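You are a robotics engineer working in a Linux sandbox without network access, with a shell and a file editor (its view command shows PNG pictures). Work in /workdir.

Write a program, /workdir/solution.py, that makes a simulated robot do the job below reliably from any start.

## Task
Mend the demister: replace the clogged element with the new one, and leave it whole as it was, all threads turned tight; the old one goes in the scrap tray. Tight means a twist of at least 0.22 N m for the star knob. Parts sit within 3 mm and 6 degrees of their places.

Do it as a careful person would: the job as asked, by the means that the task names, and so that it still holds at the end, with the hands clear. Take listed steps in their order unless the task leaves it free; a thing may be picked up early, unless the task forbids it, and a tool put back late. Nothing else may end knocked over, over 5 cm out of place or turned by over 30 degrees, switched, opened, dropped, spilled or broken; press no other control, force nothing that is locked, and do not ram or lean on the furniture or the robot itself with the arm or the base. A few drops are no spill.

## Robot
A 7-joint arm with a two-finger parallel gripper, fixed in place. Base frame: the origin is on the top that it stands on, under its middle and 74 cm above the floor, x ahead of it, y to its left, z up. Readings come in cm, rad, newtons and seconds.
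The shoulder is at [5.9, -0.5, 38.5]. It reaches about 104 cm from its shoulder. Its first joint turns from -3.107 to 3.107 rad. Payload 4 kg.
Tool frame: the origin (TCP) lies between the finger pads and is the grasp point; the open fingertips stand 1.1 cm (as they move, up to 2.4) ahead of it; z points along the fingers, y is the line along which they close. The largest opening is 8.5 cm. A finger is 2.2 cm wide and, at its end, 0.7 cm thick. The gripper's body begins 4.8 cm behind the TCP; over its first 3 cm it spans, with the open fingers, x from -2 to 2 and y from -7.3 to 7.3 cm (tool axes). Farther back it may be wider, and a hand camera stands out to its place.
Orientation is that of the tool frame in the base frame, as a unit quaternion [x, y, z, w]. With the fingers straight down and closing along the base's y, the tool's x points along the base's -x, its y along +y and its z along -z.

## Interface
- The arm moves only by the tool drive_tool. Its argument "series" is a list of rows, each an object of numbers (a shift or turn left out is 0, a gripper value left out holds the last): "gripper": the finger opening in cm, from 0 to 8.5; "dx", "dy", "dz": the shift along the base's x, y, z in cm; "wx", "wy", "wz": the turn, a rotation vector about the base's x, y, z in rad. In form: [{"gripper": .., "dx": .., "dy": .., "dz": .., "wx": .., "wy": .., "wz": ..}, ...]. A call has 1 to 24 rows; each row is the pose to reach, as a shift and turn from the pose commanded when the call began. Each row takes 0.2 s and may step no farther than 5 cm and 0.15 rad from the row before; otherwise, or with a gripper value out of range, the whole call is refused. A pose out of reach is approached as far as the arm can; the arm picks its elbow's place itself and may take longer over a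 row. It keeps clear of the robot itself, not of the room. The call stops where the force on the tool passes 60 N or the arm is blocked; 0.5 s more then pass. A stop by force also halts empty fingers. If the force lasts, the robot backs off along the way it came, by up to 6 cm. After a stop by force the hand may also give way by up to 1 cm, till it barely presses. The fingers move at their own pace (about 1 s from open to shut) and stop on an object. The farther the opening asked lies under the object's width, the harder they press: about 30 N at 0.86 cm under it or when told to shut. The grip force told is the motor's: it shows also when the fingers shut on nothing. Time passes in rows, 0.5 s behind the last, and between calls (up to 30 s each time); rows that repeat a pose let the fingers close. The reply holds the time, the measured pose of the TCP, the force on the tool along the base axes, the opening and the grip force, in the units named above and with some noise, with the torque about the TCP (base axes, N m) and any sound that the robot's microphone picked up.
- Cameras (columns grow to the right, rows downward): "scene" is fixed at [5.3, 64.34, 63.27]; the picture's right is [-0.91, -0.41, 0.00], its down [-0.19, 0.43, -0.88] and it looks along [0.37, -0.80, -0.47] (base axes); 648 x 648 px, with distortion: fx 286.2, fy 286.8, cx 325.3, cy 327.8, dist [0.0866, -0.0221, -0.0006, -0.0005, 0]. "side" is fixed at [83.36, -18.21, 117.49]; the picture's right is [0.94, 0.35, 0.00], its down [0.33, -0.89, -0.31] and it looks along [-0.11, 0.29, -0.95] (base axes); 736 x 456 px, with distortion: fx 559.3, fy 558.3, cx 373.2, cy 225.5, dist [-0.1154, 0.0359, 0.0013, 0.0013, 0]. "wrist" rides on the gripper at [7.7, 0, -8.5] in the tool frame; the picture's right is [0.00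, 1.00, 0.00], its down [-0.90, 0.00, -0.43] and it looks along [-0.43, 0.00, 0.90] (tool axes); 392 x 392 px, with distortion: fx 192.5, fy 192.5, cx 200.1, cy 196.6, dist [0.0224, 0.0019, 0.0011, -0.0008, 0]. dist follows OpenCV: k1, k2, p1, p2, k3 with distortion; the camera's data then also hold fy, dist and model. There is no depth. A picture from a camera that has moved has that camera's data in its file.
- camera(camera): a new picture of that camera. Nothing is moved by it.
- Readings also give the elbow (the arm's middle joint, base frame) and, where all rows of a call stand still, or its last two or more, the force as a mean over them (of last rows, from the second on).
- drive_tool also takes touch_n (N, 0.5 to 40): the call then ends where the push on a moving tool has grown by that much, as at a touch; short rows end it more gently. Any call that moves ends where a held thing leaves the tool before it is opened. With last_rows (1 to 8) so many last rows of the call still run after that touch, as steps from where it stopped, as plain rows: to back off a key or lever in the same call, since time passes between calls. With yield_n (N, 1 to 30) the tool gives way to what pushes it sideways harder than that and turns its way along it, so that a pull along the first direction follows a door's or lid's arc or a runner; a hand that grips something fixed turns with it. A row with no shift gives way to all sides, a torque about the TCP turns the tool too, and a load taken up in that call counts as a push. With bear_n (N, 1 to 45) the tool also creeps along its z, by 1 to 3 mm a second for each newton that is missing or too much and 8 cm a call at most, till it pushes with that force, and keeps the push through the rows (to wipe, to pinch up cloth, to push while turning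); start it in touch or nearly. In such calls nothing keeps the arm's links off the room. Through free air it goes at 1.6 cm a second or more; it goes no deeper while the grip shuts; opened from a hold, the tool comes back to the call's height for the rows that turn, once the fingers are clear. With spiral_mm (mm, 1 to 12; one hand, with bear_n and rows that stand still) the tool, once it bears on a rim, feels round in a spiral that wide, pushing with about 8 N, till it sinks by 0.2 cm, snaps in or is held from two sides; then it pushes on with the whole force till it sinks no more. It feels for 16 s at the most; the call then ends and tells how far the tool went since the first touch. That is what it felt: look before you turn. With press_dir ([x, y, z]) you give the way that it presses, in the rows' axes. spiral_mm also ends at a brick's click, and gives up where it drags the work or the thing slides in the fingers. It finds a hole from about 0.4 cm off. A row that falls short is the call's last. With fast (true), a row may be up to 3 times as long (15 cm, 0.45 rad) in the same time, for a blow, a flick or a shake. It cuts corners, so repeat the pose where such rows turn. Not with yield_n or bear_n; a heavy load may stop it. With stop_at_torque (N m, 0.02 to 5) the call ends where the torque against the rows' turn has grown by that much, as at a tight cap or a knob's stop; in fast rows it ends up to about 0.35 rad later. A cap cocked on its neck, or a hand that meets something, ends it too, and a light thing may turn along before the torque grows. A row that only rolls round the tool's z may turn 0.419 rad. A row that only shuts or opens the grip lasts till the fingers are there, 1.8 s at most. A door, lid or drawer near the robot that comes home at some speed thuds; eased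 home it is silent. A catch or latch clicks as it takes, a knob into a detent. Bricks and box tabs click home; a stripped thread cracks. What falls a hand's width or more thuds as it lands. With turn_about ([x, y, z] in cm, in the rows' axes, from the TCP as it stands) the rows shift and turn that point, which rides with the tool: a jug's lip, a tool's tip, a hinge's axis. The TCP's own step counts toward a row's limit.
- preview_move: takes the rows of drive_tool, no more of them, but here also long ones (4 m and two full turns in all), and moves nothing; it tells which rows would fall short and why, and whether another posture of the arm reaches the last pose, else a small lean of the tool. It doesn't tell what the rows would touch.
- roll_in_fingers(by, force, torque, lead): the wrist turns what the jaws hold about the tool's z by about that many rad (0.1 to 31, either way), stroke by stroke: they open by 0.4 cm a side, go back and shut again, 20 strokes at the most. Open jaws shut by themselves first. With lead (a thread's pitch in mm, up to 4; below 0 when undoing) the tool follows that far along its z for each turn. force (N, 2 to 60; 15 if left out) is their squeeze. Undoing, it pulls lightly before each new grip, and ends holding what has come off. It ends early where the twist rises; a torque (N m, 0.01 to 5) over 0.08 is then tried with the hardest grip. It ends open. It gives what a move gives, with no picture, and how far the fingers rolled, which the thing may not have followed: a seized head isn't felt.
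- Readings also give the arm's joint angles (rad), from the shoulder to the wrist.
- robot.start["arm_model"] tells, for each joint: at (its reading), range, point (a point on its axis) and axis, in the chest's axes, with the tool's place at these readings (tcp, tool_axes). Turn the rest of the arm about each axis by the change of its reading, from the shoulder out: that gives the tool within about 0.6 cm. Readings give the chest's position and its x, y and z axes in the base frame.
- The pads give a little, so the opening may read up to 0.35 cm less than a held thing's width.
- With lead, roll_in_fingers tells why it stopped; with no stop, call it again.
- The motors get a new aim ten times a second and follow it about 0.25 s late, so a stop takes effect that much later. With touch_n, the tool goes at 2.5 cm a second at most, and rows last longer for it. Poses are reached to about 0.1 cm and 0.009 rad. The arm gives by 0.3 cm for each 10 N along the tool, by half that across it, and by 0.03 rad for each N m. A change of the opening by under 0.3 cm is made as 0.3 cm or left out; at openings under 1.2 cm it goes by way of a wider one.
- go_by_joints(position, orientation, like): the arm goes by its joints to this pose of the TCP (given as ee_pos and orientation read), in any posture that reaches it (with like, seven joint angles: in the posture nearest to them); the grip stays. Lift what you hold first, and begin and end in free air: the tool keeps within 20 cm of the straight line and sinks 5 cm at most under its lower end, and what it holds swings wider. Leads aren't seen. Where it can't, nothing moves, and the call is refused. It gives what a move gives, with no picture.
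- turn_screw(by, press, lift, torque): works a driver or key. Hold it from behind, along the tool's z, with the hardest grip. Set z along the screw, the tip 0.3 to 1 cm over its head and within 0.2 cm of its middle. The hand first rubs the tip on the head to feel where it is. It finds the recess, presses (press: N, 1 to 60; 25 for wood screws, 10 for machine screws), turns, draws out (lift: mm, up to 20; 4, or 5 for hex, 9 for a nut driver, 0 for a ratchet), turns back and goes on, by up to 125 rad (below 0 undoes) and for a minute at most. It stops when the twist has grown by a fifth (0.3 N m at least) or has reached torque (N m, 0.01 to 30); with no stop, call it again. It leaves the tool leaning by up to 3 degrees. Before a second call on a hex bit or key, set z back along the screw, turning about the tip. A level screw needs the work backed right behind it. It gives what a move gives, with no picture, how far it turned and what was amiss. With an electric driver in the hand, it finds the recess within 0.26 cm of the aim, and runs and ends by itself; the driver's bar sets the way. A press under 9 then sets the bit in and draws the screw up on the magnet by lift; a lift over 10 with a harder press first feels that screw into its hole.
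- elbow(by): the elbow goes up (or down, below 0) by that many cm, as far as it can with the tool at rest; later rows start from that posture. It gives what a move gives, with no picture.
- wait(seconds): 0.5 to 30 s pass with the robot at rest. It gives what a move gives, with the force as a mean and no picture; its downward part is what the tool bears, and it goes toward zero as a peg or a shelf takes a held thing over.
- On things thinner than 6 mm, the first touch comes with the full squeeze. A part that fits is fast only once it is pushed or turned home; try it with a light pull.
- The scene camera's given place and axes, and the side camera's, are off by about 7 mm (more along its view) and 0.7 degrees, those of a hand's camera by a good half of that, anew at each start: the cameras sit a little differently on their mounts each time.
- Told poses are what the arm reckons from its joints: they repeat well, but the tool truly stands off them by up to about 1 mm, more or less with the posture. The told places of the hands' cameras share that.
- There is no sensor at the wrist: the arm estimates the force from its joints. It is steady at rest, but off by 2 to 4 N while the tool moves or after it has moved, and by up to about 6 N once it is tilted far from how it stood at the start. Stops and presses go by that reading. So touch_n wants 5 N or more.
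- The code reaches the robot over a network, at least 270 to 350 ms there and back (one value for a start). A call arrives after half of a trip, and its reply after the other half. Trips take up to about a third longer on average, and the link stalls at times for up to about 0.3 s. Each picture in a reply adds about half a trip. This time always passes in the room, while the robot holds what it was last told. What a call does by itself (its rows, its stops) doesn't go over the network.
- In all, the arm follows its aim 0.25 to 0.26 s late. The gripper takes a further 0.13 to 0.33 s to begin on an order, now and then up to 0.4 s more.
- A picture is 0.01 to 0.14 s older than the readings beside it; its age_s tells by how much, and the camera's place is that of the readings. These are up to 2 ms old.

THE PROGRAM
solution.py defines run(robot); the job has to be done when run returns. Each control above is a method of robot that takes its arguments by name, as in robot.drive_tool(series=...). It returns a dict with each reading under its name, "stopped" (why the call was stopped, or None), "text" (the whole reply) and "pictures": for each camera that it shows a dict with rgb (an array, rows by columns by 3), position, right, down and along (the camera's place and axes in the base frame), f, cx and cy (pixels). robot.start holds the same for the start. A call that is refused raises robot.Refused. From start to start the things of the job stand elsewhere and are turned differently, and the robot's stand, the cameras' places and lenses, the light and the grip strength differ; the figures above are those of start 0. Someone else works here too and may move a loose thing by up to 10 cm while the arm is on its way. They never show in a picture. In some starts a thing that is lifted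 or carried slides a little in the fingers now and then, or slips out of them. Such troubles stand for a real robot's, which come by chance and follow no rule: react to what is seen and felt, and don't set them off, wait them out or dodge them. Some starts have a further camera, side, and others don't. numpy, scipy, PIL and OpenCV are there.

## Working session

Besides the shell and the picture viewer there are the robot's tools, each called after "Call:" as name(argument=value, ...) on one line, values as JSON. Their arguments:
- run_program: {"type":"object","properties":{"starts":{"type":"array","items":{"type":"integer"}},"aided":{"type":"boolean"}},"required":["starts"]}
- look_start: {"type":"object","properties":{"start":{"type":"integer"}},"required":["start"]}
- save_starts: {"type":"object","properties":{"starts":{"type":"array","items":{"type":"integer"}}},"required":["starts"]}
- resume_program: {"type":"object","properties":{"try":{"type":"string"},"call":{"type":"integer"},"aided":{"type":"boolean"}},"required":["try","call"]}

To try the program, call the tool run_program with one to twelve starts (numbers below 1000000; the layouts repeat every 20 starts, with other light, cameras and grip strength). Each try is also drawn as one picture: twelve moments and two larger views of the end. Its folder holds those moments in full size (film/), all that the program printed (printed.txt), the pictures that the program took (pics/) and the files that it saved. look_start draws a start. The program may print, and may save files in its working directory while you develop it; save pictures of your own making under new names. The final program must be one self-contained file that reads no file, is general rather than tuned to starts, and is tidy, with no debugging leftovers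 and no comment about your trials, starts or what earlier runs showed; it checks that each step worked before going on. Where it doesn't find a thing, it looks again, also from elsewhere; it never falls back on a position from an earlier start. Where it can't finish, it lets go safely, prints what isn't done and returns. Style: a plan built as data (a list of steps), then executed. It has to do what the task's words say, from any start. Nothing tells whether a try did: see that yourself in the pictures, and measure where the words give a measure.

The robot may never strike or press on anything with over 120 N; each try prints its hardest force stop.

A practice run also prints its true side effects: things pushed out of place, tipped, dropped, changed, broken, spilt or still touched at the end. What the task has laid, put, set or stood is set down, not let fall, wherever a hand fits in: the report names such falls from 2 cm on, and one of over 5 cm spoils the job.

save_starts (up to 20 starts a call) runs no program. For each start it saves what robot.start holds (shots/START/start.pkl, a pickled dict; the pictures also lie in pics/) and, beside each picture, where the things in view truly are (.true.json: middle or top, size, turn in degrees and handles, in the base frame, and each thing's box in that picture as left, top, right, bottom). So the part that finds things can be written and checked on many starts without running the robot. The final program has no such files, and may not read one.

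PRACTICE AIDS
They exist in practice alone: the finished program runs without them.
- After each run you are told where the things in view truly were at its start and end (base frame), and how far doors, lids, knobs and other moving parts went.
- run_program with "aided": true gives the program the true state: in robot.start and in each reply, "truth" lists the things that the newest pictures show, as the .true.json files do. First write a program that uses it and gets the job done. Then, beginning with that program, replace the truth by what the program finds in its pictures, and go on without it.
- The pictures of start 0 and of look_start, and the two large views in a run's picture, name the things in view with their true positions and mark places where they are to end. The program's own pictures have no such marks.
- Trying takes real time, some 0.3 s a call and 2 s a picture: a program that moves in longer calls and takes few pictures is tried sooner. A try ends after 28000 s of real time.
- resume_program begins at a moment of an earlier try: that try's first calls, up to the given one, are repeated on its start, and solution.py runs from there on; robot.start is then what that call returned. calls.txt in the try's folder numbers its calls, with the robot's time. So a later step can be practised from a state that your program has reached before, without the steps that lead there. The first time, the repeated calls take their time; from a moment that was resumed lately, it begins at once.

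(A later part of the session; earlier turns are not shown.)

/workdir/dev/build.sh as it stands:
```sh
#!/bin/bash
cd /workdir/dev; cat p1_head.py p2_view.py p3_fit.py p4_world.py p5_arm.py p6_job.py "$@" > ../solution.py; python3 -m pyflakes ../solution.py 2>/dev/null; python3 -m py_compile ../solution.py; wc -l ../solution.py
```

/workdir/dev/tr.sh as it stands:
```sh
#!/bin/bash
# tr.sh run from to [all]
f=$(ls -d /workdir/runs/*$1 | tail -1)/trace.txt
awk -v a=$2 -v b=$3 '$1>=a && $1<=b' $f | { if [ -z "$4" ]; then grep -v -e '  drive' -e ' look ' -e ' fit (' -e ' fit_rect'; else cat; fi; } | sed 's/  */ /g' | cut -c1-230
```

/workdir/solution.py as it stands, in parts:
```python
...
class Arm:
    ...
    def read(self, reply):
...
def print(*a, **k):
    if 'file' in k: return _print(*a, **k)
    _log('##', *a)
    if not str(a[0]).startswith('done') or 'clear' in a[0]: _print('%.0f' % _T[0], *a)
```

View /workdir/runs/023_start100/film.png

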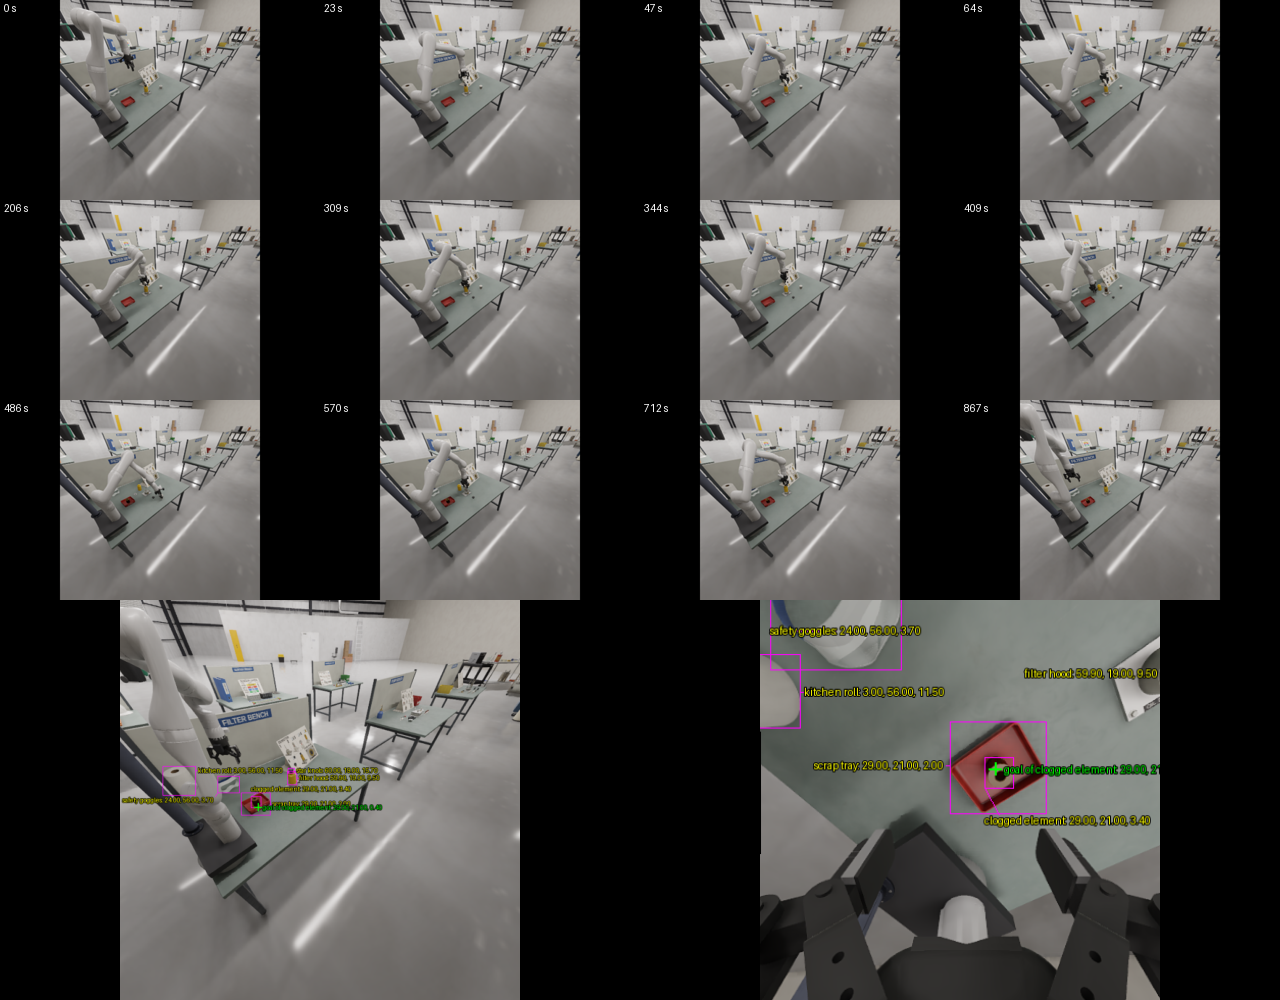

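Call:
run_program(starts=[112,113,114,115,116,117,118,119,120,121,122,123])

```text
start 112: the program ran to its end; ended at 947 s after 239 calls; force stops 0; side effects: none; picture: runs/024_start112/film.png
truly, at the start (base frame, cm): element middle [46.1, 15.8, 3.0], turned -153.0 degrees; filter hood middle [55.0, 24.0, 9.5], turned 0.0 degrees; star knob middle [55.0, 24.0, 15.7], turned 0.0 degrees; scrap tray top [24.0, 26.0, 0.4], turned 0.0 degrees
truly, at the end (base frame, cm): element middle [55.0, 23.9, 7.6], turned -152.0 degrees; filter hood middle [54.9, 24.0, 9.5], turned 25.0 degrees; star knob middle [55.0, 24.0, 15.7], turned -165.0 degrees; clogged element middle [24.0, 26.2, 3.4], turned 28.0 degrees; scrap tray top [24.0, 26.0, 0.4], turned 0.0 degrees; scrap tray middle [24.0, 26.0, 2.0], turned 0.0 degrees; safety goggles middle [19.0, 61.0, 3.7], turned 12.0 degrees; kitchen roll middle [-2.0, 61.0, 11.5], turned 0.0 degrees
356 lift off the baffle disc: it slipped out of the fingers
386 lift off the baffle disc: the baffle disc is not where it was
618 refit the hood: the hood is not where it was
947 done: take the hand clear

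start 113: the program ran to its end; ended at 863 s after 224 calls; force stops 0; side effects: none; picture: runs/024_start113/film.png
truly, at the start (base frame, cm): element middle [72.7, 13.5, 3.0], turned -115.0 degrees; filter hood middle [60.0, 24.0, 9.5], turned 0.0 degrees; star knob middle [60.0, 24.0, 15.7], turned 0.0 degrees; scrap tray top [29.0, 26.0, 0.4], turned 0.0 degrees; scrap tray middle [29.0, 26.0, 2.0], turned 0.0 degrees
truly, at the end (base frame, cm): element middle [60.0, 24.0, 7.6], turned -102.0 degrees; filter hood middle [60.0, 23.9, 9.5], turned 0.0 degrees; star knob middle [60.0, 24.0, 15.7], turned -172.0 degrees; clogged element middle [29.0, 26.1, 3.4], turned 25.0 degrees; scrap tray top [29.0, 26.0, 0.4], turned 0.0 degrees; scrap tray middle [29.0, 26.0, 2.0], turned 0.0 degrees; safety goggles middle [24.0, 61.0, 3.7], turned 12.0 degrees; kitchen roll middle [3.0, 61.0, 11.5], turned 0.0 degrees
514 screw the star knob on tight: the star knob is not where it was
863 done: take the hand clear

start 114: the program ran to its end; ended at 831 s after 210 calls; force stops 0; side effects: none; picture: runs/024_start114/film.png
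truly, at the start (base frame, cm): element middle [70.1, 34.8, 3.0], turned 56.0 degrees; filter hood middle [55.0, 29.0, 9.5], turned 0.0 degrees; star knob middle [55.0, 29.0, 15.7], turned 0.0 degrees; scrap tray top [24.0, 31.0, 0.4], turned 0.0 degrees
truly, at the end (base frame, cm): element middle [55.0, 28.9, 7.6], turned 6.0 degrees; filter hood middle [55.0, 28.9, 9.5], turned -34.0 degrees; star knob middle [55.0, 29.0, 15.7], turned -82.0 degrees; clogged element middle [23.9, 31.1, 3.4], turned 29.0 degrees; scrap tray top [24.0, 31.0, 0.4], turned 0.0 degrees; scrap tray middle [24.0, 31.0, 2.0], turned 0.0 degrees; safety goggles middle [19.0, 66.0, 3.7], turned 12.0 degrees; kitchen roll middle [-2.0, 66.0, 11.5], turned 0.0 degrees
449 fit the new element: it slipped out of the fingers
831 done: take the hand clear

start 115: the program ran to its end; ended at 793 s after 191 calls; force stops 0; side effects: none; picture: runs/024_start115/film.png
truly, at the start (base frame, cm): element middle [52.8, 39.0, 3.0], turned 92.0 degrees; filter hood middle [55.0, 24.0, 9.5], turned 0.0 degrees; star knob middle [55.0, 24.0, 15.7], turned 0.0 degrees; scrap tray top [24.0, 26.0, 0.4], turned 0.0 degrees
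truly, at the end (base frame, cm): element middle [55.0, 24.1, 7.6], turned 78.0 degrees; filter hood middle [54.9, 24.0, 9.5], turned 78.0 degrees; star knob middle [55.0, 24.0, 15.7], turned 111.0 degrees; clogged element middle [24.0, 26.0, 3.4], turned 29.0 degrees; scrap tray top [24.0, 26.0, 0.4], turned 0.0 degrees; scrap tray middle [24.0, 26.0, 2.0], turned 0.0 degrees; safety goggles middle [19.0, 61.0, 3.7], turned 12.0 degrees; kitchen roll middle [-2.0, 61.0, 11.5], turned 0.0 degrees
483 refit the hood: it slipped out of the fingers
793 done: take the hand clear

start 116: the program ran to its end; ended at 804 s after 195 calls; force stops 0; side effects: none; picture: runs/024_start116/film.png
truly, at the start (base frame, cm): element middle [68.1, 28.6, 3.0], turned -36.0 degrees; filter hood middle [55.0, 29.0, 9.5], turned 0.0 degrees; star knob middle [55.0, 29.0, 15.7], turned 0.0 degrees; scrap tray top [24.0, 31.0, 0.4], turned 0.0 degrees; scrap tray middle [24.0, 31.0, 2.0], turned 0.0 degrees
truly, at the end (base frame, cm): element middle [55.0, 29.0, 7.6], turned -30.0 degrees; filter hood middle [55.0, 28.9, 9.5], turned -9.0 degrees; star knob middle [55.0, 29.0, 15.7], turned -161.0 degrees; clogged element middle [24.0, 31.0, 3.4], turned 30.0 degrees; scrap tray top [24.0, 31.0, 0.4], turned 0.0 degrees; scrap tray middle [24.0, 31.0, 2.0], turned 0.0 degrees; safety goggles middle [19.0, 66.0, 3.7], turned 12.0 degrees; kitchen roll middle [-2.0, 66.0, 11.5], turned 0.0 degrees
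343 lift off the baffle disc: it slipped out of the fingers
454 refit the baffle disc: the baffle disc is not where it was
804 done: take the hand clear

start 117: the program ran to its end; ended at 842 s after 212 calls; force stops 0; side effects: none; picture: runs/024_start117/film.png
truly, at the start (base frame, cm): element middle [66.0, 25.5, 3.0], turned -11.0 degrees; filter hood middle [55.0, 24.0, 9.5], turned 0.0 degrees; star knob middle [55.0, 24.0, 15.7], turned 0.0 degrees; scrap tray top [24.0, 26.0, 0.4], turned 0.0 degrees; scrap tray middle [24.0, 26.0, 2.0], turned 0.0 degrees; safety goggles middle [19.0, 61.0, 3.7], turned 12.0 degrees
truly, at the end (base frame, cm): element middle [55.0, 24.0, 7.6], turned 9.0 degrees; filter hood middle [55.0, 24.1, 9.5], turned 4.0 degrees; star knob middle [55.0, 24.0, 15.7], turned -164.0 degrees; clogged element middle [23.9, 26.0, 3.4], turned -59.0 degrees; scrap tray top [24.0, 26.0, 0.4], turned 0.0 degrees; scrap tray middle [24.0, 26.0, 2.0], turned 0.0 degrees; safety goggles middle [19.0, 61.0, 3.7], turned 12.0 degrees; kitchen roll middle [-2.0, 61.0, 11.5], turned 0.0 degrees
310 lift off the hood: it slipped out of the fingers
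409 put the clogged element in the scrap tray: it slipped out of the fingers
842 done: take the hand clear

start 118: the program ran to its end; ended at 833 s after 198 calls; force stops 0; side effects: none; picture: runs/024_start118/film.png
truly, at the start (base frame, cm): element middle [78.9, 28.4, 3.0], turned 97.0 degrees; filter hood middle [60.0, 24.0, 9.5], turned 0.0 degrees; star knob middle [60.0, 24.0, 15.7], turned 0.0 degrees; scrap tray top [29.0, 26.0, 0.4], turned 0.0 degrees; kitchen roll middle [3.0, 61.0, 11.5], turned 0.0 degrees; safety goggles middle [24.0, 61.0, 3.7], turned 12.0 degrees; scrap tray middle [29.0, 26.0, 2.0], turned 0.0 degrees
truly, at the end (base frame, cm): element middle [60.0, 24.0, 7.6], turned 80.0 degrees; filter hood middle [60.0, 24.1, 9.5], turned 17.0 degrees; star knob middle [60.0, 24.0, 15.7], turned -164.0 degrees; clogged element middle [29.0, 26.0, 3.4], turned 25.0 degrees; scrap tray top [29.0, 26.0, 0.4], turned 0.0 degrees; scrap tray middle [29.0, 26.0, 2.0], turned 0.0 degrees; safety goggles middle [24.0, 61.0, 3.7], turned 12.0 degrees; kitchen roll middle [3.0, 61.0, 11.5], turned 0.0 degrees
833 done: take the hand clear

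start 119: the program ran to its end; ended at 761 s after 176 calls; force stops 0; side effects: none; picture: runs/024_start119/film.png
truly, at the start (base frame, cm): element middle [34.5, 39.0, 3.0], turned -164.0 degrees; filter hood middle [24.0, 35.0, 9.5], turned -90.0 degrees; star knob middle [24.0, 35.0, 15.7], turned -90.0 degrees; scrap tray top [26.0, 66.0, 0.4], turned -90.0 degrees; leaflet middle [51.5, 11.6, 13.3], turned -81.0 degrees
truly, at the end (base frame, cm): element middle [24.0, 35.0, 7.6], turned -155.0 degrees; filter hood middle [24.0, 34.9, 9.5], turned -96.0 degrees; star knob middle [24.0, 35.0, 15.7], turned 108.0 degrees; clogged element middle [26.0, 66.1, 3.4], turned -79.0 degrees; scrap tray top [26.0, 66.0, 0.4], turned -90.0 degrees; scrap tray middle [26.0, 66.0, 2.0], turned -90.0 degrees
761 done: take the hand clear

start 120: the program ran to its end; ended at 817 s after 193 calls; force stops 0; side effects: none; picture: runs/024_start120/film.png
truly, at the start (base frame, cm): element middle [85.9, 12.0, 3.0], turned 29.0 degrees; filter hood middle [60.0, 19.0, 9.5], turned 0.0 degrees; star knob middle [60.0, 19.0, 15.7], turned 0.0 degrees; scrap tray top [29.0, 21.0, 0.4], turned 0.0 degrees; safety goggles middle [24.0, 56.0, 3.7], turned 12.0 degrees; kitchen roll middle [3.0, 56.0, 11.5], turned 0.0 degrees
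truly, at the end (base frame, cm): element middle [60.0, 19.1, 7.6], turned 22.0 degrees; filter hood middle [60.0, 19.1, 9.5], turned 1.0 degrees; star knob middle [60.0, 19.0, 15.7], turned -16.0 degrees; clogged element middle [29.0, 20.9, 3.4], turned 23.0 degrees; scrap tray top [29.0, 21.0, 0.4], turned 0.0 degrees; scrap tray middle [29.0, 21.0, 2.0], turned 0.0 degrees; safety goggles middle [24.0, 56.0, 3.7], turned 12.0 degrees; kitchen roll middle [3.0, 56.0, 11.5], turned 0.0 degrees
817 done: take the hand clear

start 121: the program ran to its end; ended at 760 s after 175 calls; force stops 0; side effects: none; picture: runs/024_start121/film.png
truly, at the start (base frame, cm): element middle [17.1, 42.4, 3.0], turned 43.0 degrees; filter hood middle [34.6, 29.0, 9.5], turned -135.0 degrees; star knob middle [34.6, 29.0, 15.7], turned -135.0 degrees; scrap tray top [58.0, 49.5, 0.4], turned -135.0 degrees; leaflet middle [37.7, -3.7, 13.3], turned -140.0 degrees
truly, at the end (base frame, cm): element middle [34.7, 29.0, 7.6], turned 14.0 degrees; filter hood middle [34.6, 28.9, 9.5], turned -152.0 degrees; star knob middle [34.6, 29.0, 15.7], turned 64.0 degrees; clogged element middle [57.0, 49.0, 3.4], turned -135.0 degrees; scrap tray top [58.0, 49.5, 0.4], turned -135.0 degrees; scrap tray middle [58.0, 49.5, 2.0], turned -135.0 degrees; safety goggles middle [86.3, 28.3, 3.7], turned -123.0 degrees
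760 done: take the hand clear

start 122: the program ran to its end; ended at 886 s after 229 calls; force stops 0; side effects: none; picture: runs/024_start122/film.png
truly, at the start (base frame, cm): element middle [77.4, 10.0, 3.0], turned 1.0 degrees; filter hood middle [60.0, 24.0, 9.5], turned 0.0 degrees; star knob middle [60.0, 24.0, 15.7], turned 0.0 degrees; scrap tray top [29.0, 26.0, 0.4], turned 0.0 degrees; scrap tray middle [29.0, 26.0, 2.0], turned 0.0 degrees
truly, at the end (base frame, cm): element middle [59.9, 24.0, 7.6], turned 1.0 degrees; filter hood middle [60.0, 24.1, 9.5], turned -120.0 degrees; star knob middle [60.0, 24.0, 15.7], turned 76.0 degrees; clogged element middle [29.0, 26.0, 3.4], turned 29.0 degrees; scrap tray top [29.0, 26.0, 0.4], turned 0.0 degrees; scrap tray middle [29.0, 26.0, 2.0], turned 0.0 degrees; safety goggles middle [24.0, 61.0, 3.7], turned 12.0 degrees; kitchen roll middle [3.0, 61.0, 11.5], turned 0.0 degrees
476 refit the baffle disc: it slipped out of the fingers
508 refit the baffle disc: it slipped out of the fingers
886 done: take the hand clear

start 123: the program ran to its end; ended at 762 s after 174 calls; force stops 0; side effects: none; picture: runs/024_start123/film.png
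truly, at the start (base frame, cm): element middle [57.4, 7.8, 3.0], turned -117.0 degrees; filter hood middle [55.0, 29.0, 9.5], turned 0.0 degrees; star knob middle [55.0, 29.0, 15.7], turned 0.0 degrees; scrap tray top [24.0, 31.0, 0.4], turned 0.0 degrees; scrap tray middle [24.0, 31.0, 2.0], turned 0.0 degrees
truly, at the end (base frame, cm): element middle [55.0, 29.0, 7.6], turned -96.0 degrees; filter hood middle [55.0, 29.1, 9.5], turned 0.0 degrees; star knob middle [55.0, 29.0, 15.7], turned -140.0 degrees; clogged element middle [24.1, 31.0, 3.4], turned 29.0 degrees; scrap tray top [24.0, 31.0, 0.4], turned 0.0 degrees; scrap tray middle [24.0, 31.0, 2.0], turned 0.0 degrees; safety goggles middle [19.0, 66.0, 3.7], turned 12.0 degrees; kitchen roll middle [-2.0, 66.0, 11.5], turned 0.0 degrees
761 done: take the hand clear
```

```bash
cd /workdir/runs; ls | tail -3; for d in 023_start1* 024_start1*; do echo $d "| roll:" $(grep " roll_" $d/trace.txt | grep "'by': 31" | tail -1 | sed 's/.* G [0-9.]* //' | cut -c1-52) "| disc:" $(grep -B1 "check_seat baffle disc" $d/trace.txt | grep fit_on_stud | tail -1 | sed 's/.*-> //' | tr -s ' ') "| fmax" $(grep -o "F \[[^]]*\]" $d/trace.txt | tr -d 'F[],' | awk '{m=sqrt($1*$1+$2*$2+$3*$3); if(m>x)x=m} END{printf "%.0f",x}'); done; wc -l ../solution.py; grep -c "development tracing" ../solution.py
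```

```text
024_start121
024_start122
024_start123
023_start100 | roll: 0.0 the twist at the wrist rose to the torque asked | disc: | fmax 5
023_start101 | roll: 0.017 the twist at the wrist rose to the torque aske | disc: | fmax 3
023_start102 | roll: 0.017 the twist at the wrist rose to the torque aske | disc: | fmax 3
023_start103 | roll: 0.017 the twist at the wrist rose to the torque aske | disc: | fmax 2
023_start104 | roll: 0.017 the twist at the wrist rose to the torque aske | disc: | fmax 2
023_start105 | roll: 0.017 the twist at the wrist rose to the torque aske | disc: | fmax 5
023_start106 | roll: 0.175 the twist at the wrist rose to the torque aske | disc: | fmax 9
023_start107 | roll: 0.0 the twist at the wrist rose to the torque asked | disc: | fmax 3
023_start108 | roll: 0.0 the twist at the wrist rose to the torque asked | disc: | fmax 2
023_start109 | roll: 0.017 the twist at the wrist rose to the torque aske | disc: | fmax 3
023_start110 | roll: 0.017 the twist at the wrist rose to the torque aske | disc: | fmax 3
023_start111 | roll: 0.017 the twist at the wrist rose to the torque aske | disc: | fmax 4
024_start112 | roll: 0.367 the twist at the wrist rose to the torque aske | disc: | fmax 11
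024_start113 | roll: 0.017 the twist at the wrist rose to the torque aske | disc: | fmax 3
024_start114 | roll: 0.0 the twist at the wrist rose to the torque asked | disc: | fmax 4
024_start115 | roll: 0.0 the twist at the wrist rose to the torque asked | disc: | fmax 4
024_start116 | roll: 0.017 the twist at the wrist rose to the torque aske | disc: | fmax 3
024_start117 | roll: 0.0 the twist at the wrist rose to the torque asked | disc: | fmax 3
024_start118 | roll: 0.017 the twist at the wrist rose to the torque aske | disc: | fmax 8
024_start119 | roll: 0.017 the twist at the wrist rose to the torque aske | disc: | fmax 4
024_start120 | roll: 0.017 the twist at the wrist rose to the torque aske | disc: | fmax 5
024_start121 | roll: 0.017 the twist at the wrist rose to the torque aske | disc: | fmax 3
024_start122 | roll: 0.017 the twist at the wrist rose to the torque aske | disc: | fmax 11
024_start123 | roll: 0.017 the twist at the wrist rose to the torque aske | disc: | fmax 3
1558 ../solution.py
1
```

```bash
cd /workdir/dev; ./tr.sh 024_start122 465 600 | grep -v -e fit_on_stud -e elbow -e " wait " -e best_hand | cut -c1-190
```

```text
 466.4 confirm baffle disc -> [48.94 39.02 0.8 ] t0 [0.2s]
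 471.1 confirm baffle disc -> [49.01 39.03 0.8 ] t0 [0.1s]
 473.5 take baffle disc Grip([48.98 39.03 2.85 -0.16 0. ] tw-0.90 w2.1 fl0.00 True) -> None [0.3s]
 475.5 !! thread_on 10.60 -> it slipped out of the fingers
 475.5 ## refit the baffle disc: it slipped out of the fingers
 492.3 fits baffle disc ( ) [53.78 33.57] -> (([52.36 34.22 0.89] t0 1.18) ([52.36 34.22 0.89] t0 1.18) ([52.48 34.36 0.7 ] t180 0.97)) [1.6s]
 492.3 locate baffle disc -> [52.36 34.22 0.89] t0 [1.7s]
 492.3 locate baffle disc -> [52.36 34.22 0.89] t0 [0.0s]
 492.3 plan_grip baffle disc [52.36 34.22 0.89] t0 -> Grip([52.36 34.22 2.94 1.24 0. ] tw0.60 w2.1 fl0.00 True) [0.3s]
 499.5 confirm baffle disc -> [52.38 34.2 0.89] t0 [0.1s]
 504.2 confirm baffle disc -> [52.38 34.24 0.89] t0 [0.1s]
 506.5 take baffle disc Grip([52.36 34.22 2.94 1.24 0. ] tw0.60 w2.1 fl0.00 True) -> None [0.3s]
 508.5 !! thread_on 10.60 -> it slipped out of the fingers
 508.5 ## refit the baffle disc: it slipped out of the fingers
 524.2 fits baffle disc ( ) [47.59 27.3 ] -> (([50.58 30.63 0.86] t0 1.21) ([50.58 30.71 0.71] t180 1.00) ([50.57 30.59 1.41] t133 0.72)) [1.6s]
 524.2 locate baffle disc -> [50.58 30.63 0.86] t0 [1.6s]
 524.2 locate baffle disc -> [50.58 30.63 0.86] t0 [0.0s]
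 524.2 plan_grip baffle disc [50.58 30.63 0.86] t0 -> Grip([50.58 30.63 2.91 2.4 0. ] tw1.80 w2.1 fl0.00 True) [0.3s]
 533.8 confirm baffle disc -> [50.65 30.59 0.86] t0 [0.2s]
 538.6 confirm baffle disc -> [50.62 30.62 0.86] t0 [0.1s]
 541.0 take baffle disc Grip([50.58 30.63 2.91 2.4 0. ] tw1.80 w2.1 fl0.00 True) -> None [0.3s]
 545.4 see_load 0.40 -> 18.46 [0.1s]
 552.8 see_load 0.20 -> 11.02 [0.1s]
 572.1 see_load 0.20 -> 10.59 [0.1s]
 572.1 thread_on 10.60 -> None [0.3s]
 585.9 check_seat baffle disc -> None [0.3s]
 585.9 ## done: refit the baffle disc
 585.9 locate hood -> [45.98 10.9 4.85] t0 [0.0s]
 585.9 locate hood -> [45.98 10.9 4.85] t0 [0.0s]
 585.9 plan_grip hood [45.98 10.9 4.85] t0 -> Grip([45.98 10.9 6.7 0.27 0. ] tw0.00 w5.9 fl0.00 True) [0.6s]
 591.1 confirm hood -> [45.98 10.94 4.85] t0 [0.1s]
 597.8 confirm hood -> [45.94 10.92 4.85] t0 [0.1s]
```

```bash
cd /workdir/runs; for d in 023_start1* 024_start1*; do echo ${d#*_} $(grep "fit_on_stud baffle disc" $d/trace.txt | tail -1 | sed 's/.*( *) //; s/\[[0-9.]*s\]//' | tr -s ' '); done | paste - -; for s in 024_start112 023_start106; do grep " roll_" $s/trace.txt | grep "'by': 31" | sed 's/ q \[[^]]*\]//; s/  */ /g' | cut -c1-230; done
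```

```text
start100 [59.94 19.03] -> ([59.91 19.05 11.58] t0 0.94)	start101 [34.63 28.99] -> ([34.68 28.97 11.46] t1 0.98)
start102 [59.94 24.08] -> ([59.98 24.13 11.59] t1 0.92)	start103 [54.92 28.97] -> ([54.95 28.95 11.56] t0 0.88)
start104 [59.96 24.04] -> ([59.93 24.06 11.45] t1 0.86)	start105 [54.97 24.07] -> ([54.96 24.09 11.49] t0 0.89)
start106 [59.97 29.05] -> ([60.14 29.1 11.35] t1 0.78)	start107 [50. 29.] -> ([50.05 28.98 11.51] t1 0.95)
start108 [49.98 29.02] -> ([50.02 29.09 11.58] t0 0.91)	start109 [39.97 28.9 ] -> ([40.08 28.94 11.47] t1 0.84)
start110 [60. 23.96] -> ([59.99 24. 11.5 ] t1 0.87)	start111 [ 18.99 -59.96] -> ([ 18.97 -60.06 11.65] t1 0.86)
start112 [54.91 23.96] -> ([54.89 23.85 11.57] t1 0.90)	start113 [59.96 23.98] -> ([59.99 24. 11.6 ] t0 0.84)
start114 [55.04 28.87] -> ([55.05 28.82 11.52] t1 0.88)	start115 [54.99 24. ] -> ([55.08 23.99 11.46] t1 0.84)
start116 [55.02 28.94] -> ([55.08 28.95 11.56] t1 0.90)	start117 [54.98 24.05] -> ([54.97 24.11 11.51] t0 0.92)
start118 [59.97 23.98] -> ([59.98 23.94 11.5 ] t1 0.85)	start119 [24.04 34.99] -> ([24.11 34.96 11.37] t0 0.90)
start120 [60.02 19.04] -> ([60.09 19.03 11.42] t1 0.95)	start121 [34.65 29.02] -> ([34.7 29.01 11.49] t1 1.01)
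start122 [60.04 23.98] -> ([59.99 24.03 11.52] t0 0.89)	start123 [54.98 29.02] -> ([55.02 29.1 11.54] t1 0.78)
 787.3 roll_ 0 {'by': 31.0, 'lead': 1.25, 'force': 20, 'torque': 0.4} [54.92 23.89 17.43 -3.04 -0.01] F [0.1, 3.1, 2.0] Tz 0.05 gap 6.09 G 0.1 16.057 
 850.5 roll_ 0 {'by': 31.0, 'lead': 1.25, 'force': 20, 'torque': 0.4} [54.98 24. 17.47 -3.04 -0. ] F [0.3, 3.7, 1.2] Tz 0.0 gap 6.09 G 0.0 12.566 
 908.1 roll_ 0 {'by': 31.0, 'lead': 1.25, 'force': 20, 'torque': 0.4} [54.95 23.95 17.49 -1.9 0.01] F [-1.8, 2.3, 2.6] Tz -0.03 gap 6.12 G 0.1 8.762 the twist at the wrist rose to the torque asked for 
 922.6 roll_ 0 {'by': 31.0, 'lead': 1.25, 'force': 20, 'torque': 0.4} [54.94 23.96 17.47 -2.32 0.01] F [0.1, 2.6, 3.2] Tz -0.02 gap 6.09 G 0.1 0.367 the twist at the wrist rose to the torque asked for 
 725.5 roll_ 0 {'by': 31.0, 'lead': 1.25, 'force': 20, 'torque': 0.4} [59.93 29.03 17.35 -2.65 -0.01] F [0.9, 0.7, 1.7] Tz -0.18 gap 6.12 G 0.1 15.708 
 789.7 roll_ 0 {'by': 31.0, 'lead': 1.25, 'force': 20, 'torque': 0.4} [59.88 29.06 17.1 -2.65 -0.01] F [1.4, 0.7, 1.4] Tz 0.04 gap 6.12 G 0.1 12.566 
 857.6 roll_ 0 {'by': 31.0, 'lead': 1.25, 'force': 20, 'torque': 0.4} [59.93 29.05 16.81 0.21 0.01] F [0.9, -0.8, -0.1] Tz -0.02 gap 6.08 G 0.1 9.634 the twist at the wrist rose to the torque asked for 
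 871.2 roll_ 0 {'by': 31.0, 'lead': 1.25, 'force': 20, 'torque': 0.4} [59.91 29.05 16.82 0.01 0.01] F [-0.7, 0.1, 0.4] Tz -0.06 gap 6.08 G 0.0 0.175 the twist at the wrist rose to the torque asked for 
```

```bash
cd /workdir/dev && ./build.sh && cd .. && md5sum solution.py && grep -n -i -E "open\(|pickle|truth|debug|trace\.|trial|inject|start [0-9]|TODO" solution.py; grep -n "print(" solution.py; awk 'length>120' solution.py | wc -l; python3 - <<'E'
import ast,re
s=open('/workdir/solution.py').read(); t=ast.parse(s)
print('triple blank lines:', len(re.findall(r'\n\n\n\n',s)), 'trailing ws:', len(re.findall(r' \n',s)))
imp=[a.asname or a.name for n in t.body if isinstance(n,(ast.Import,ast.ImportFrom)) for a in n.names]
print('unused imports:',[i for i in imp if len(re.findall(r'\b'+i+r'\b',s))<2])
for f in ast.walk(t):
    if isinstance(f,ast.FunctionDef):
        st={n.id for n in ast.walk(f) if isinstance(n,ast.Name) and isinstance(n.ctx,ast.Store)}|{a.arg for a in f.args.args}
        ld={n.id for n in ast.walk(f) if isinstance(n,ast.Name) and isinstance(n.ctx,ast.Load)}
        u=st-ld-{'_','self'}
        if u: print(f.name,u)
E
tail -38 solution.py
```

```text
1502 ../solution.py
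4fbc9bfb0e2df0318e8f8d742012cc88  solution.py
618:def footprint(points):
681:        return PLATE_TOP * footprint(slab(self.plate, PLATE_SIZE, 0)) + TRAY_FLOOR * self.tray_cells(0)
699:                heights = np.maximum(heights, footprint(solid) * solid[:, 2].max())
735:        return footprint(CELLS[patches == on_map(patches, self.axis)])
1351:                print(f"  while freeing the hand: {mishap}")
1495:                print(f"done: {title}")
1498:                print(f"{title}: {mishap}")
1501:            print("NOT DONE: " + "; ".join(step[0] for step in PLAN[index:]))
0
triple blank lines: 0 trailing ws: 0
unused imports: []
        self.travel(np.r_[self.arm.hand[:2], 32.0, self.arm.hand[3:]])


# ---------------------------------------------------------------- the plan

PLAN = [
    ("take up a working posture", Job.take_posture),
    ("find the demister", Job.find_demister),
    ("measure where its stud stands", Job.measure_axis),
    ("find the new element", Job.locate, NEW),
    ("unscrew the star knob and set it aside", Job.set_aside, KNOB),
    ("lift off the hood", Job.set_aside, HOOD),
    ("lift off the baffle disc", Job.set_aside, DISC),
    ("put the clogged element in the scrap tray", Job.scrap, OLD),
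    ("fit the new element", Job.refit, NEW),
    ("refit the baffle disc", Job.refit, DISC),
    ("refit the hood", Job.refit, HOOD),
    ("screw the star knob on tight", Job.screw_on, KNOB),
    ("see that the clogged element is still in the tray", Job.check_tray, OLD),
    ("take the hand clear", Job.stand_clear),
]
ATTEMPTS = 7


def run(robot):
    job = Job(robot)
    for index, (title, action, *parts) in enumerate(PLAN):
        for _ in range(ATTEMPTS):
            try:
                action(job, *parts)
                print(f"done: {title}")
                break
            except Mishap as mishap:
                print(f"{title}: {mishap}")
                job.free_hand()
        else:
            print("NOT DONE: " + "; ".join(step[0] for step in PLAN[index:]))
            return
```

Call:
run_program(starts=[124,125,126,127,128,129,130,131,132,133,134,135])

```text
start 124: the program ran to its end; ended at 762 s after 177 calls; force stops 0; side effects: none; picture: runs/025_start124/film.png
truly, at the start (base frame, cm): element middle [65.2, 34.5, 3.0], turned 176.0 degrees; filter hood middle [60.0, 24.0, 9.5], turned 0.0 degrees; star knob middle [60.0, 24.0, 15.7], turned 0.0 degrees; scrap tray top [29.0, 26.0, 0.4], turned 0.0 degrees; scrap tray middle [29.0, 26.0, 2.0], turned 0.0 degrees; safety goggles middle [24.0, 61.0, 3.7], turned 12.0 degrees; kitchen roll middle [3.0, 61.0, 11.5], turned 0.0 degrees
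truly, at the end (base frame, cm): element middle [60.0, 24.0, 7.6], turned -139.0 degrees; filter hood middle [59.9, 24.0, 9.5], turned 0.0 degrees; star knob middle [60.0, 24.0, 15.7], turned -168.0 degrees; clogged element middle [29.0, 26.0, 3.4], turned 25.0 degrees; scrap tray top [29.0, 26.0, 0.4], turned 0.0 degrees; scrap tray middle [29.0, 26.0, 2.0], turned 0.0 degrees; safety goggles middle [24.0, 61.0, 3.7], turned 12.0 degrees; kitchen roll middle [3.0, 61.0, 11.5], turned 0.0 degrees
done: take up a working posture
done: find the demister
done: measure where its stud stands
done: find the new element
done: unscrew the star knob and set it aside
done: lift off the hood
done: lift off the baffle disc
done: put the clogged element in the scrap tray
done: fit the new element
done: refit the baffle disc
done: refit the hood
done: screw the star knob on tight
done: see that the clogged element is still in the tray
done: take the hand clear

start 125: the program ran to its end; ended at 825 s after 193 calls; force stops 0; side effects: none; picture: runs/025_start125/film.png
truly, at the start (base frame, cm): element middle [77.7, 25.6, 3.0], turned -81.0 degrees; filter hood middle [55.0, 24.0, 9.5], turned 0.0 degrees; star knob middle [55.0, 24.0, 15.7], turned 0.0 degrees; scrap tray top [24.0, 26.0, 0.4], turned 0.0 degrees; safety goggles middle [19.0, 61.0, 3.7], turned 12.0 degrees; kitchen roll middle [-2.0, 61.0, 11.5], turned 0.0 degrees; scrap tray middle [24.0, 26.0, 2.0], turned 0.0 degrees
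truly, at the end (base frame, cm): element middle [55.0, 24.1, 7.6], turned -75.0 degrees; filter hood middle [55.0, 24.0, 9.5], turned -18.0 degrees; star knob middle [55.0, 24.0, 15.7], turned -166.0 degrees; clogged element middle [24.1, 26.0, 3.4], turned 29.0 degrees; scrap tray top [24.0, 26.0, 0.4], turned 0.0 degrees; scrap tray middle [24.0, 26.0, 2.0], turned 0.0 degrees; safety goggles middle [19.0, 61.0, 3.7], turned 12.0 degrees; kitchen roll middle [-2.0, 61.0, 11.5], turned 0.0 degrees
done: take up a working posture
done: find the demister
done: measure where its stud stands
done: find the new element
done: unscrew the star knob and set it aside
done: lift off the hood
done: lift off the baffle disc
done: put the clogged element in the scrap tray
done: fit the new element
done: refit the baffle disc
done: refit the hood
done: screw the star knob on tight
done: see that the clogged element is still in the tray
done: take the hand clear

start 126: the program ran to its end; ended at 831 s after 192 calls; force stops 0; side effects: none; picture: runs/025_start126/film.png
truly, at the start (base frame, cm): element middle [75.8, 17.7, 3.0], turned 112.0 degrees; filter hood middle [60.0, 29.0, 9.5], turned 0.0 degrees; star knob middle [60.0, 29.0, 15.7], turned 0.0 degrees; scrap tray top [29.0, 31.0, 0.4], turned 0.0 degrees; scrap tray middle [29.0, 31.0, 2.0], turned 0.0 degrees; leaflet middle [73.7, 46.3, 13.3], turned -8.0 degrees
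truly, at the end (base frame, cm): element middle [60.0, 28.9, 7.6], turned 111.0 degrees; filter hood middle [60.1, 29.0, 9.5], turned -17.0 degrees; star knob middle [60.0, 29.0, 15.7], turned -162.0 degrees; clogged element middle [29.0, 31.0, 3.4], turned 24.0 degrees; scrap tray top [29.0, 31.0, 0.4], turned 0.0 degrees; scrap tray middle [29.0, 31.0, 2.0], turned 0.0 degrees; safety goggles middle [24.0, 66.0, 3.7], turned 12.0 degrees; kitchen roll middle [3.0, 66.0, 11.5], turned 0.0 degrees
done: take up a working posture
done: find the demister
done: measure where its stud stands
done: find the new element
done: unscrew the star knob and set it aside
done: lift off the hood
done: lift off the baffle disc
done: put the clogged element in the scrap tray
done: fit the new element
done: refit the baffle disc
done: refit the hood
done: screw the star knob on tight
done: see that the clogged element is still in the tray
done: take the hand clear

start 127: the program ran to its end; ended at 805 s after 203 calls; force stops 0; side effects: none; picture: runs/025_start127/film.png
truly, at the start (base frame, cm): element middle [49.9, 13.7, 3.0], turned -13.0 degrees; filter hood middle [50.0, 29.0, 9.5], turned 0.0 degrees; star knob middle [50.0, 29.0, 15.7], turned 0.0 degrees; scrap tray top [19.0, 31.0, 0.4], turned 0.0 degrees
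truly, at the end (base frame, cm): element middle [50.1, 29.0, 7.6], turned 23.0 degrees; filter hood middle [50.0, 29.1, 9.5], turned -3.0 degrees; star knob middle [50.0, 29.0, 15.7], turned -164.0 degrees; clogged element middle [18.8, 30.9, 3.4], turned 34.0 degrees; scrap tray top [19.0, 31.0, 0.4], turned 0.0 degrees; scrap tray middle [19.0, 31.0, 2.0], turned 0.0 degrees; safety goggles middle [14.0, 66.0, 3.7], turned 12.0 degrees; kitchen roll middle [-7.0, 66.0, 11.5], turned 0.0 degrees
done: take up a working posture
done: find the demister
done: measure where its stud stands
done: find the new element
done: unscrew the star knob and set it aside
lift off the hood: it slipped out of the fingers
done: lift off the hood
done: lift off the baffle disc
done: put the clogged element in the scrap tray
fit the new element: the new element is not where it was
done: fit the new element
done: refit the baffle disc
done: refit the hood
done: screw the star knob on tight
done: see that the clogged element is still in the tray
done: take the hand clear

start 128: the program ran to its end; ended at 777 s after 176 calls; force stops 0; side effects: none; picture: runs/025_start128/film.png
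truly, at the start (base frame, cm): element middle [62.0, 33.6, 3.0], turned 114.0 degrees; filter hood middle [50.0, 29.0, 9.5], turned 0.0 degrees; star knob middle [50.0, 29.0, 15.7], turned 0.0 degrees; scrap tray top [19.0, 31.0, 0.4], turned 0.0 degrees
truly, at the end (base frame, cm): element middle [50.0, 28.9, 7.6], turned 117.0 degrees; filter hood middle [50.0, 29.0, 9.5], turned -17.0 degrees; star knob middle [50.0, 29.0, 15.7], turned -165.0 degrees; clogged element middle [18.8, 31.0, 3.4], turned 37.0 degrees; scrap tray top [19.0, 31.0, 0.4], turned 0.0 degrees; scrap tray middle [19.0, 31.0, 2.0], turned 0.0 degrees; safety goggles middle [14.0, 66.0, 3.7], turned 12.0 degrees; kitchen roll middle [-7.0, 66.0, 11.5], turned 0.0 degrees
done: take up a working posture
done: find the demister
done: measure where its stud stands
done: find the new element
done: unscrew the star knob and set it aside
done: lift off the hood
done: lift off the baffle disc
done: put the clogged element in the scrap tray
done: fit the new element
done: refit the baffle disc
done: refit the hood
done: screw the star knob on tight
done: see that the clogged element is still in the tray
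done: take the hand clear

start 129: the program ran to its end; ended at 800 s after 182 calls; force stops 0; side effects: none; picture: runs/025_start129/film.png
truly, at the start (base frame, cm): element middle [64.6, 29.7, 3.0], turned 144.0 degrees; filter hood middle [40.0, 29.0, 9.5], turned 0.0 degrees; star knob middle [40.0, 29.0, 15.7], turned 0.0 degrees; scrap tray top [9.0, 31.0, 0.4], turned 0.0 degrees
truly, at the end (base frame, cm): element middle [40.0, 29.0, 7.6], turned 176.0 degrees; filter hood middle [40.0, 29.1, 9.5], turned -17.0 degrees; star knob middle [40.0, 29.0, 15.7], turned -152.0 degrees; clogged element middle [9.0, 31.0, 3.4], turned 44.0 degrees; scrap tray top [9.0, 31.0, 0.4], turned 0.0 degrees; scrap tray middle [9.0, 31.0, 2.0], turned 0.0 degrees; safety goggles middle [4.0, 66.0, 3.7], turned 12.0 degrees; kitchen roll middle [-17.0, 66.0, 11.5], turned 0.0 degrees
done: take up a working posture
done: find the demister
done: measure where its stud stands
done: find the new element
done: unscrew the star knob and set it aside
done: lift off the hood
done: lift off the baffle disc
done: put the clogged element in the scrap tray
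done: fit the new element
done: refit the baffle disc
done: refit the hood
done: screw the star knob on tight
done: see that the clogged element is still in the tray
done: take the hand clear

start 130: the program ran to its end; ended at 747 s after 174 calls; force stops 0; side effects: none; picture: runs/025_start130/film.png
truly, at the start (base frame, cm): element middle [65.5, 3.5, 3.0], turned 176.0 degrees; filter hood middle [60.0, 24.0, 9.5], turned 0.0 degrees; star knob middle [60.0, 24.0, 15.7], turned 0.0 degrees; scrap tray top [29.0, 26.0, 0.4], turned 0.0 degrees; scrap tray middle [29.0, 26.0, 2.0], turned 0.0 degrees
truly, at the end (base frame, cm): element middle [60.0, 24.0, 7.6], turned -164.0 degrees; filter hood middle [60.0, 24.0, 9.5], turned 0.0 degrees; star knob middle [60.0, 24.0, 15.7], turned -154.0 degrees; clogged element middle [29.0, 26.1, 3.4], turned 24.0 degrees; scrap tray top [29.0, 26.0, 0.4], turned 0.0 degrees; scrap tray middle [29.0, 26.0, 2.0], turned 0.0 degrees; safety goggles middle [24.0, 61.0, 3.7], turned 12.0 degrees; kitchen roll middle [3.0, 61.0, 11.5], turned 0.0 degrees
done: take up a working posture
done: find the demister
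done: measure where its stud stands
done: find the new element
done: unscrew the star knob and set it aside
done: lift off the hood
done: lift off the baffle disc
done: put the clogged element in the scrap tray
done: fit the new element
done: refit the baffle disc
done: refit the hood
done: screw the star knob on tight
done: see that the clogged element is still in the tray
done: take the hand clear

start 131: the program ran to its end; ended at 839 s after 204 calls; force stops 0; side effects: none; picture: runs/025_start131/film.png
truly, at the start (base frame, cm): element middle [-1.0, -77.3, 3.0], turned 59.0 degrees; filter hood middle [19.0, -60.0, 9.5], turned -90.0 degrees; star knob middle [19.0, -60.0, 15.7], turned -90.0 degrees; scrap tray top [21.0, -29.0, 0.4], turned -90.0 degrees; scrap tray middle [21.0, -29.0, 2.0], turned -90.0 degrees
truly, at the end (base frame, cm): element middle [19.0, -60.0, 7.6], turned 42.0 degrees; filter hood middle [19.0, -60.0, 9.5], turned -90.0 degrees; star knob middle [19.0, -60.0, 15.7], turned 113.0 degrees; clogged element middle [21.1, -29.0, 3.4], turned -75.0 degrees; scrap tray top [21.0, -29.0, 0.4], turned -90.0 degrees; scrap tray middle [21.0, -29.0, 2.0], turned -90.0 degrees; safety goggles middle [56.0, -24.0, 3.7], turned -78.0 degrees; kitchen roll middle [56.0, -3.0, 11.5], turned -90.0 degrees
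done: take up a working posture
done: find the demister
done: measure where its stud stands
done: find the new element
done: unscrew the star knob and set it aside
done: lift off the hood
done: lift off the baffle disc
done: put the clogged element in the scrap tray
done: fit the new element
refit the baffle disc: the baffle disc is not where it was
done: refit the baffle disc
done: refit the hood
done: screw the star knob on tight
done: see that the clogged element is still in the tray
done: take the hand clear

start 132: the program ran to its end; ended at 771 s after 184 calls; force stops 0; side effects: none; picture: runs/025_start132/film.png
truly, at the start (base frame, cm): element middle [46.1, 15.8, 3.0], turned -153.0 degrees; filter hood middle [55.0, 24.0, 9.5], turned 0.0 degrees; star knob middle [55.0, 24.0, 15.7], turned 0.0 degrees; scrap tray top [24.0, 26.0, 0.4], turned 0.0 degrees; scrap tray middle [24.0, 26.0, 2.0], turned 0.0 degrees
truly, at the end (base frame, cm): element middle [55.1, 24.0, 7.6], turned -149.0 degrees; filter hood middle [55.0, 24.0, 9.5], turned 24.0 degrees; star knob middle [55.0, 24.0, 15.7], turned -144.0 degrees; clogged element middle [24.0, 26.1, 3.4], turned 29.0 degrees; scrap tray top [24.0, 26.0, 0.4], turned 0.0 degrees; scrap tray middle [24.0, 26.0, 2.0], turned 0.0 degrees; safety goggles middle [19.0, 61.0, 3.7], turned 12.0 degrees; kitchen roll middle [-2.0, 61.0, 11.5], turned 0.0 degrees
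done: take up a working posture
done: find the demister
done: measure where its stud stands
done: find the new element
done: unscrew the star knob and set it aside
done: lift off the hood
done: lift off the baffle disc
done: put the clogged element in the scrap tray
done: fit the new element
done: refit the baffle disc
refit the hood: the hood is not where it was
done: refit the hood
done: screw the star knob on tight
done: see that the clogged element is still in the tray
done: take the hand clear

start 133: the program ran to its end; ended at 816 s after 207 calls; force stops 0; side effects: none; picture: runs/025_start133/film.png
truly, at the start (base frame, cm): element middle [72.7, 13.5, 3.0], turned -115.0 degrees; filter hood middle [60.0, 24.0, 9.5], turned 0.0 degrees; star knob middle [60.0, 24.0, 15.7], turned 0.0 degrees; scrap tray top [29.0, 26.0, 0.4], turned 0.0 degrees; scrap tray middle [29.0, 26.0, 2.0], turned 0.0 degrees
truly, at the end (base frame, cm): element middle [60.0, 24.0, 7.6], turned -103.0 degrees; filter hood middle [60.0, 24.1, 9.5], turned 38.0 degrees; star knob middle [60.0, 24.0, 15.7], turned -127.0 degrees; clogged element middle [29.0, 26.1, 3.4], turned 24.0 degrees; scrap tray top [29.0, 26.0, 0.4], turned 0.0 degrees; scrap tray middle [29.0, 26.0, 2.0], turned 0.0 degrees; safety goggles middle [24.0, 61.0, 3.7], turned 12.0 degrees; kitchen roll middle [3.0, 61.0, 11.5], turned 0.0 degrees
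done: take up a working posture
done: find the demister
done: measure where its stud stands
done: find the new element
done: unscrew the star knob and set it aside
lift off the hood: it slipped out of the fingers
done: lift off the hood
done: lift off the baffle disc
done: put the clogged element in the scrap tray
done: fit the new element
refit the baffle disc: it slipped out of the fingers
done: refit the baffle disc
done: refit the hood
done: screw the star knob on tight
done: see that the clogged element is still in the tray
done: take the hand clear

start 134: the program ran to its end; ended at 796 s after 196 calls; force stops 0; side effects: none; picture: runs/025_start134/film.png
truly, at the start (base frame, cm): element middle [70.1, 34.8, 3.0], turned 56.0 degrees; filter hood middle [55.0, 29.0, 9.5], turned 0.0 degrees; star knob middle [55.0, 29.0, 15.7], turned 0.0 degrees; scrap tray top [24.0, 31.0, 0.4], turned 0.0 degrees
truly, at the end (base frame, cm): element middle [55.0, 29.0, 7.6], turned 110.0 degrees; filter hood middle [55.1, 29.0, 9.5], turned -1.0 degrees; star knob middle [55.0, 29.0, 15.7], turned -160.0 degrees; clogged element middle [24.0, 31.1, 3.4], turned 30.0 degrees; scrap tray top [24.0, 31.0, 0.4], turned 0.0 degrees; scrap tray middle [24.0, 31.0, 2.0], turned 0.0 degrees; safety goggles middle [19.0, 66.0, 3.7], turned 12.0 degrees; kitchen roll middle [-2.0, 66.0, 11.5], turned 0.0 degrees
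done: take up a working posture
done: find the demister
done: measure where its stud stands
done: find the new element
done: unscrew the star knob and set it aside
done: lift off the hood
done: lift off the baffle disc
done: put the clogged element in the scrap tray
done: fit the new element
done: refit the baffle disc
done: refit the hood
done: screw the star knob on tight
done: see that the clogged element is still in the tray
done: take the hand clear

start 135: the program ran to its end; ended at 749 s after 175 calls; force stops 0; side effects: none; picture: runs/025_start135/film.png
truly, at the start (base frame, cm): element middle [52.8, 39.0, 3.0], turned 92.0 degrees; filter hood middle [55.0, 24.0, 9.5], turned 0.0 degrees; star knob middle [55.0, 24.0, 15.7], turned 0.0 degrees; scrap tray top [24.0, 26.0, 0.4], turned 0.0 degrees; kitchen roll middle [-2.0, 61.0, 11.5], turned 0.0 degrees; safety goggles middle [19.0, 61.0, 3.7], turned 12.0 degrees
truly, at the end (base frame, cm): element middle [55.0, 24.0, 7.6], turned 78.0 degrees; filter hood middle [55.0, 24.0, 9.5], turned 0.0 degrees; star knob middle [55.0, 24.0, 15.7], turned -173.0 degrees; clogged element middle [24.0, 26.0, 3.4], turned 29.0 degrees; scrap tray top [24.0, 26.0, 0.4], turned 0.0 degrees; scrap tray middle [24.0, 26.0, 2.0], turned 0.0 degrees; safety goggles middle [19.0, 61.0, 3.7], turned 12.0 degrees; kitchen roll middle [-2.0, 61.0, 11.5], turned 0.0 degrees
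done: take up a working posture
done: find the demister
done: measure where its stud stands
done: find the new element
done: unscrew the star knob and set it aside
done: lift off the hood
done: lift off the baffle disc
done: put the clogged element in the scrap tray
done: fit the new element
done: refit the baffle disc
done: refit the hood
done: screw the star knob on tight
done: see that the clogged element is still in the tray
done: take the hand clear
```

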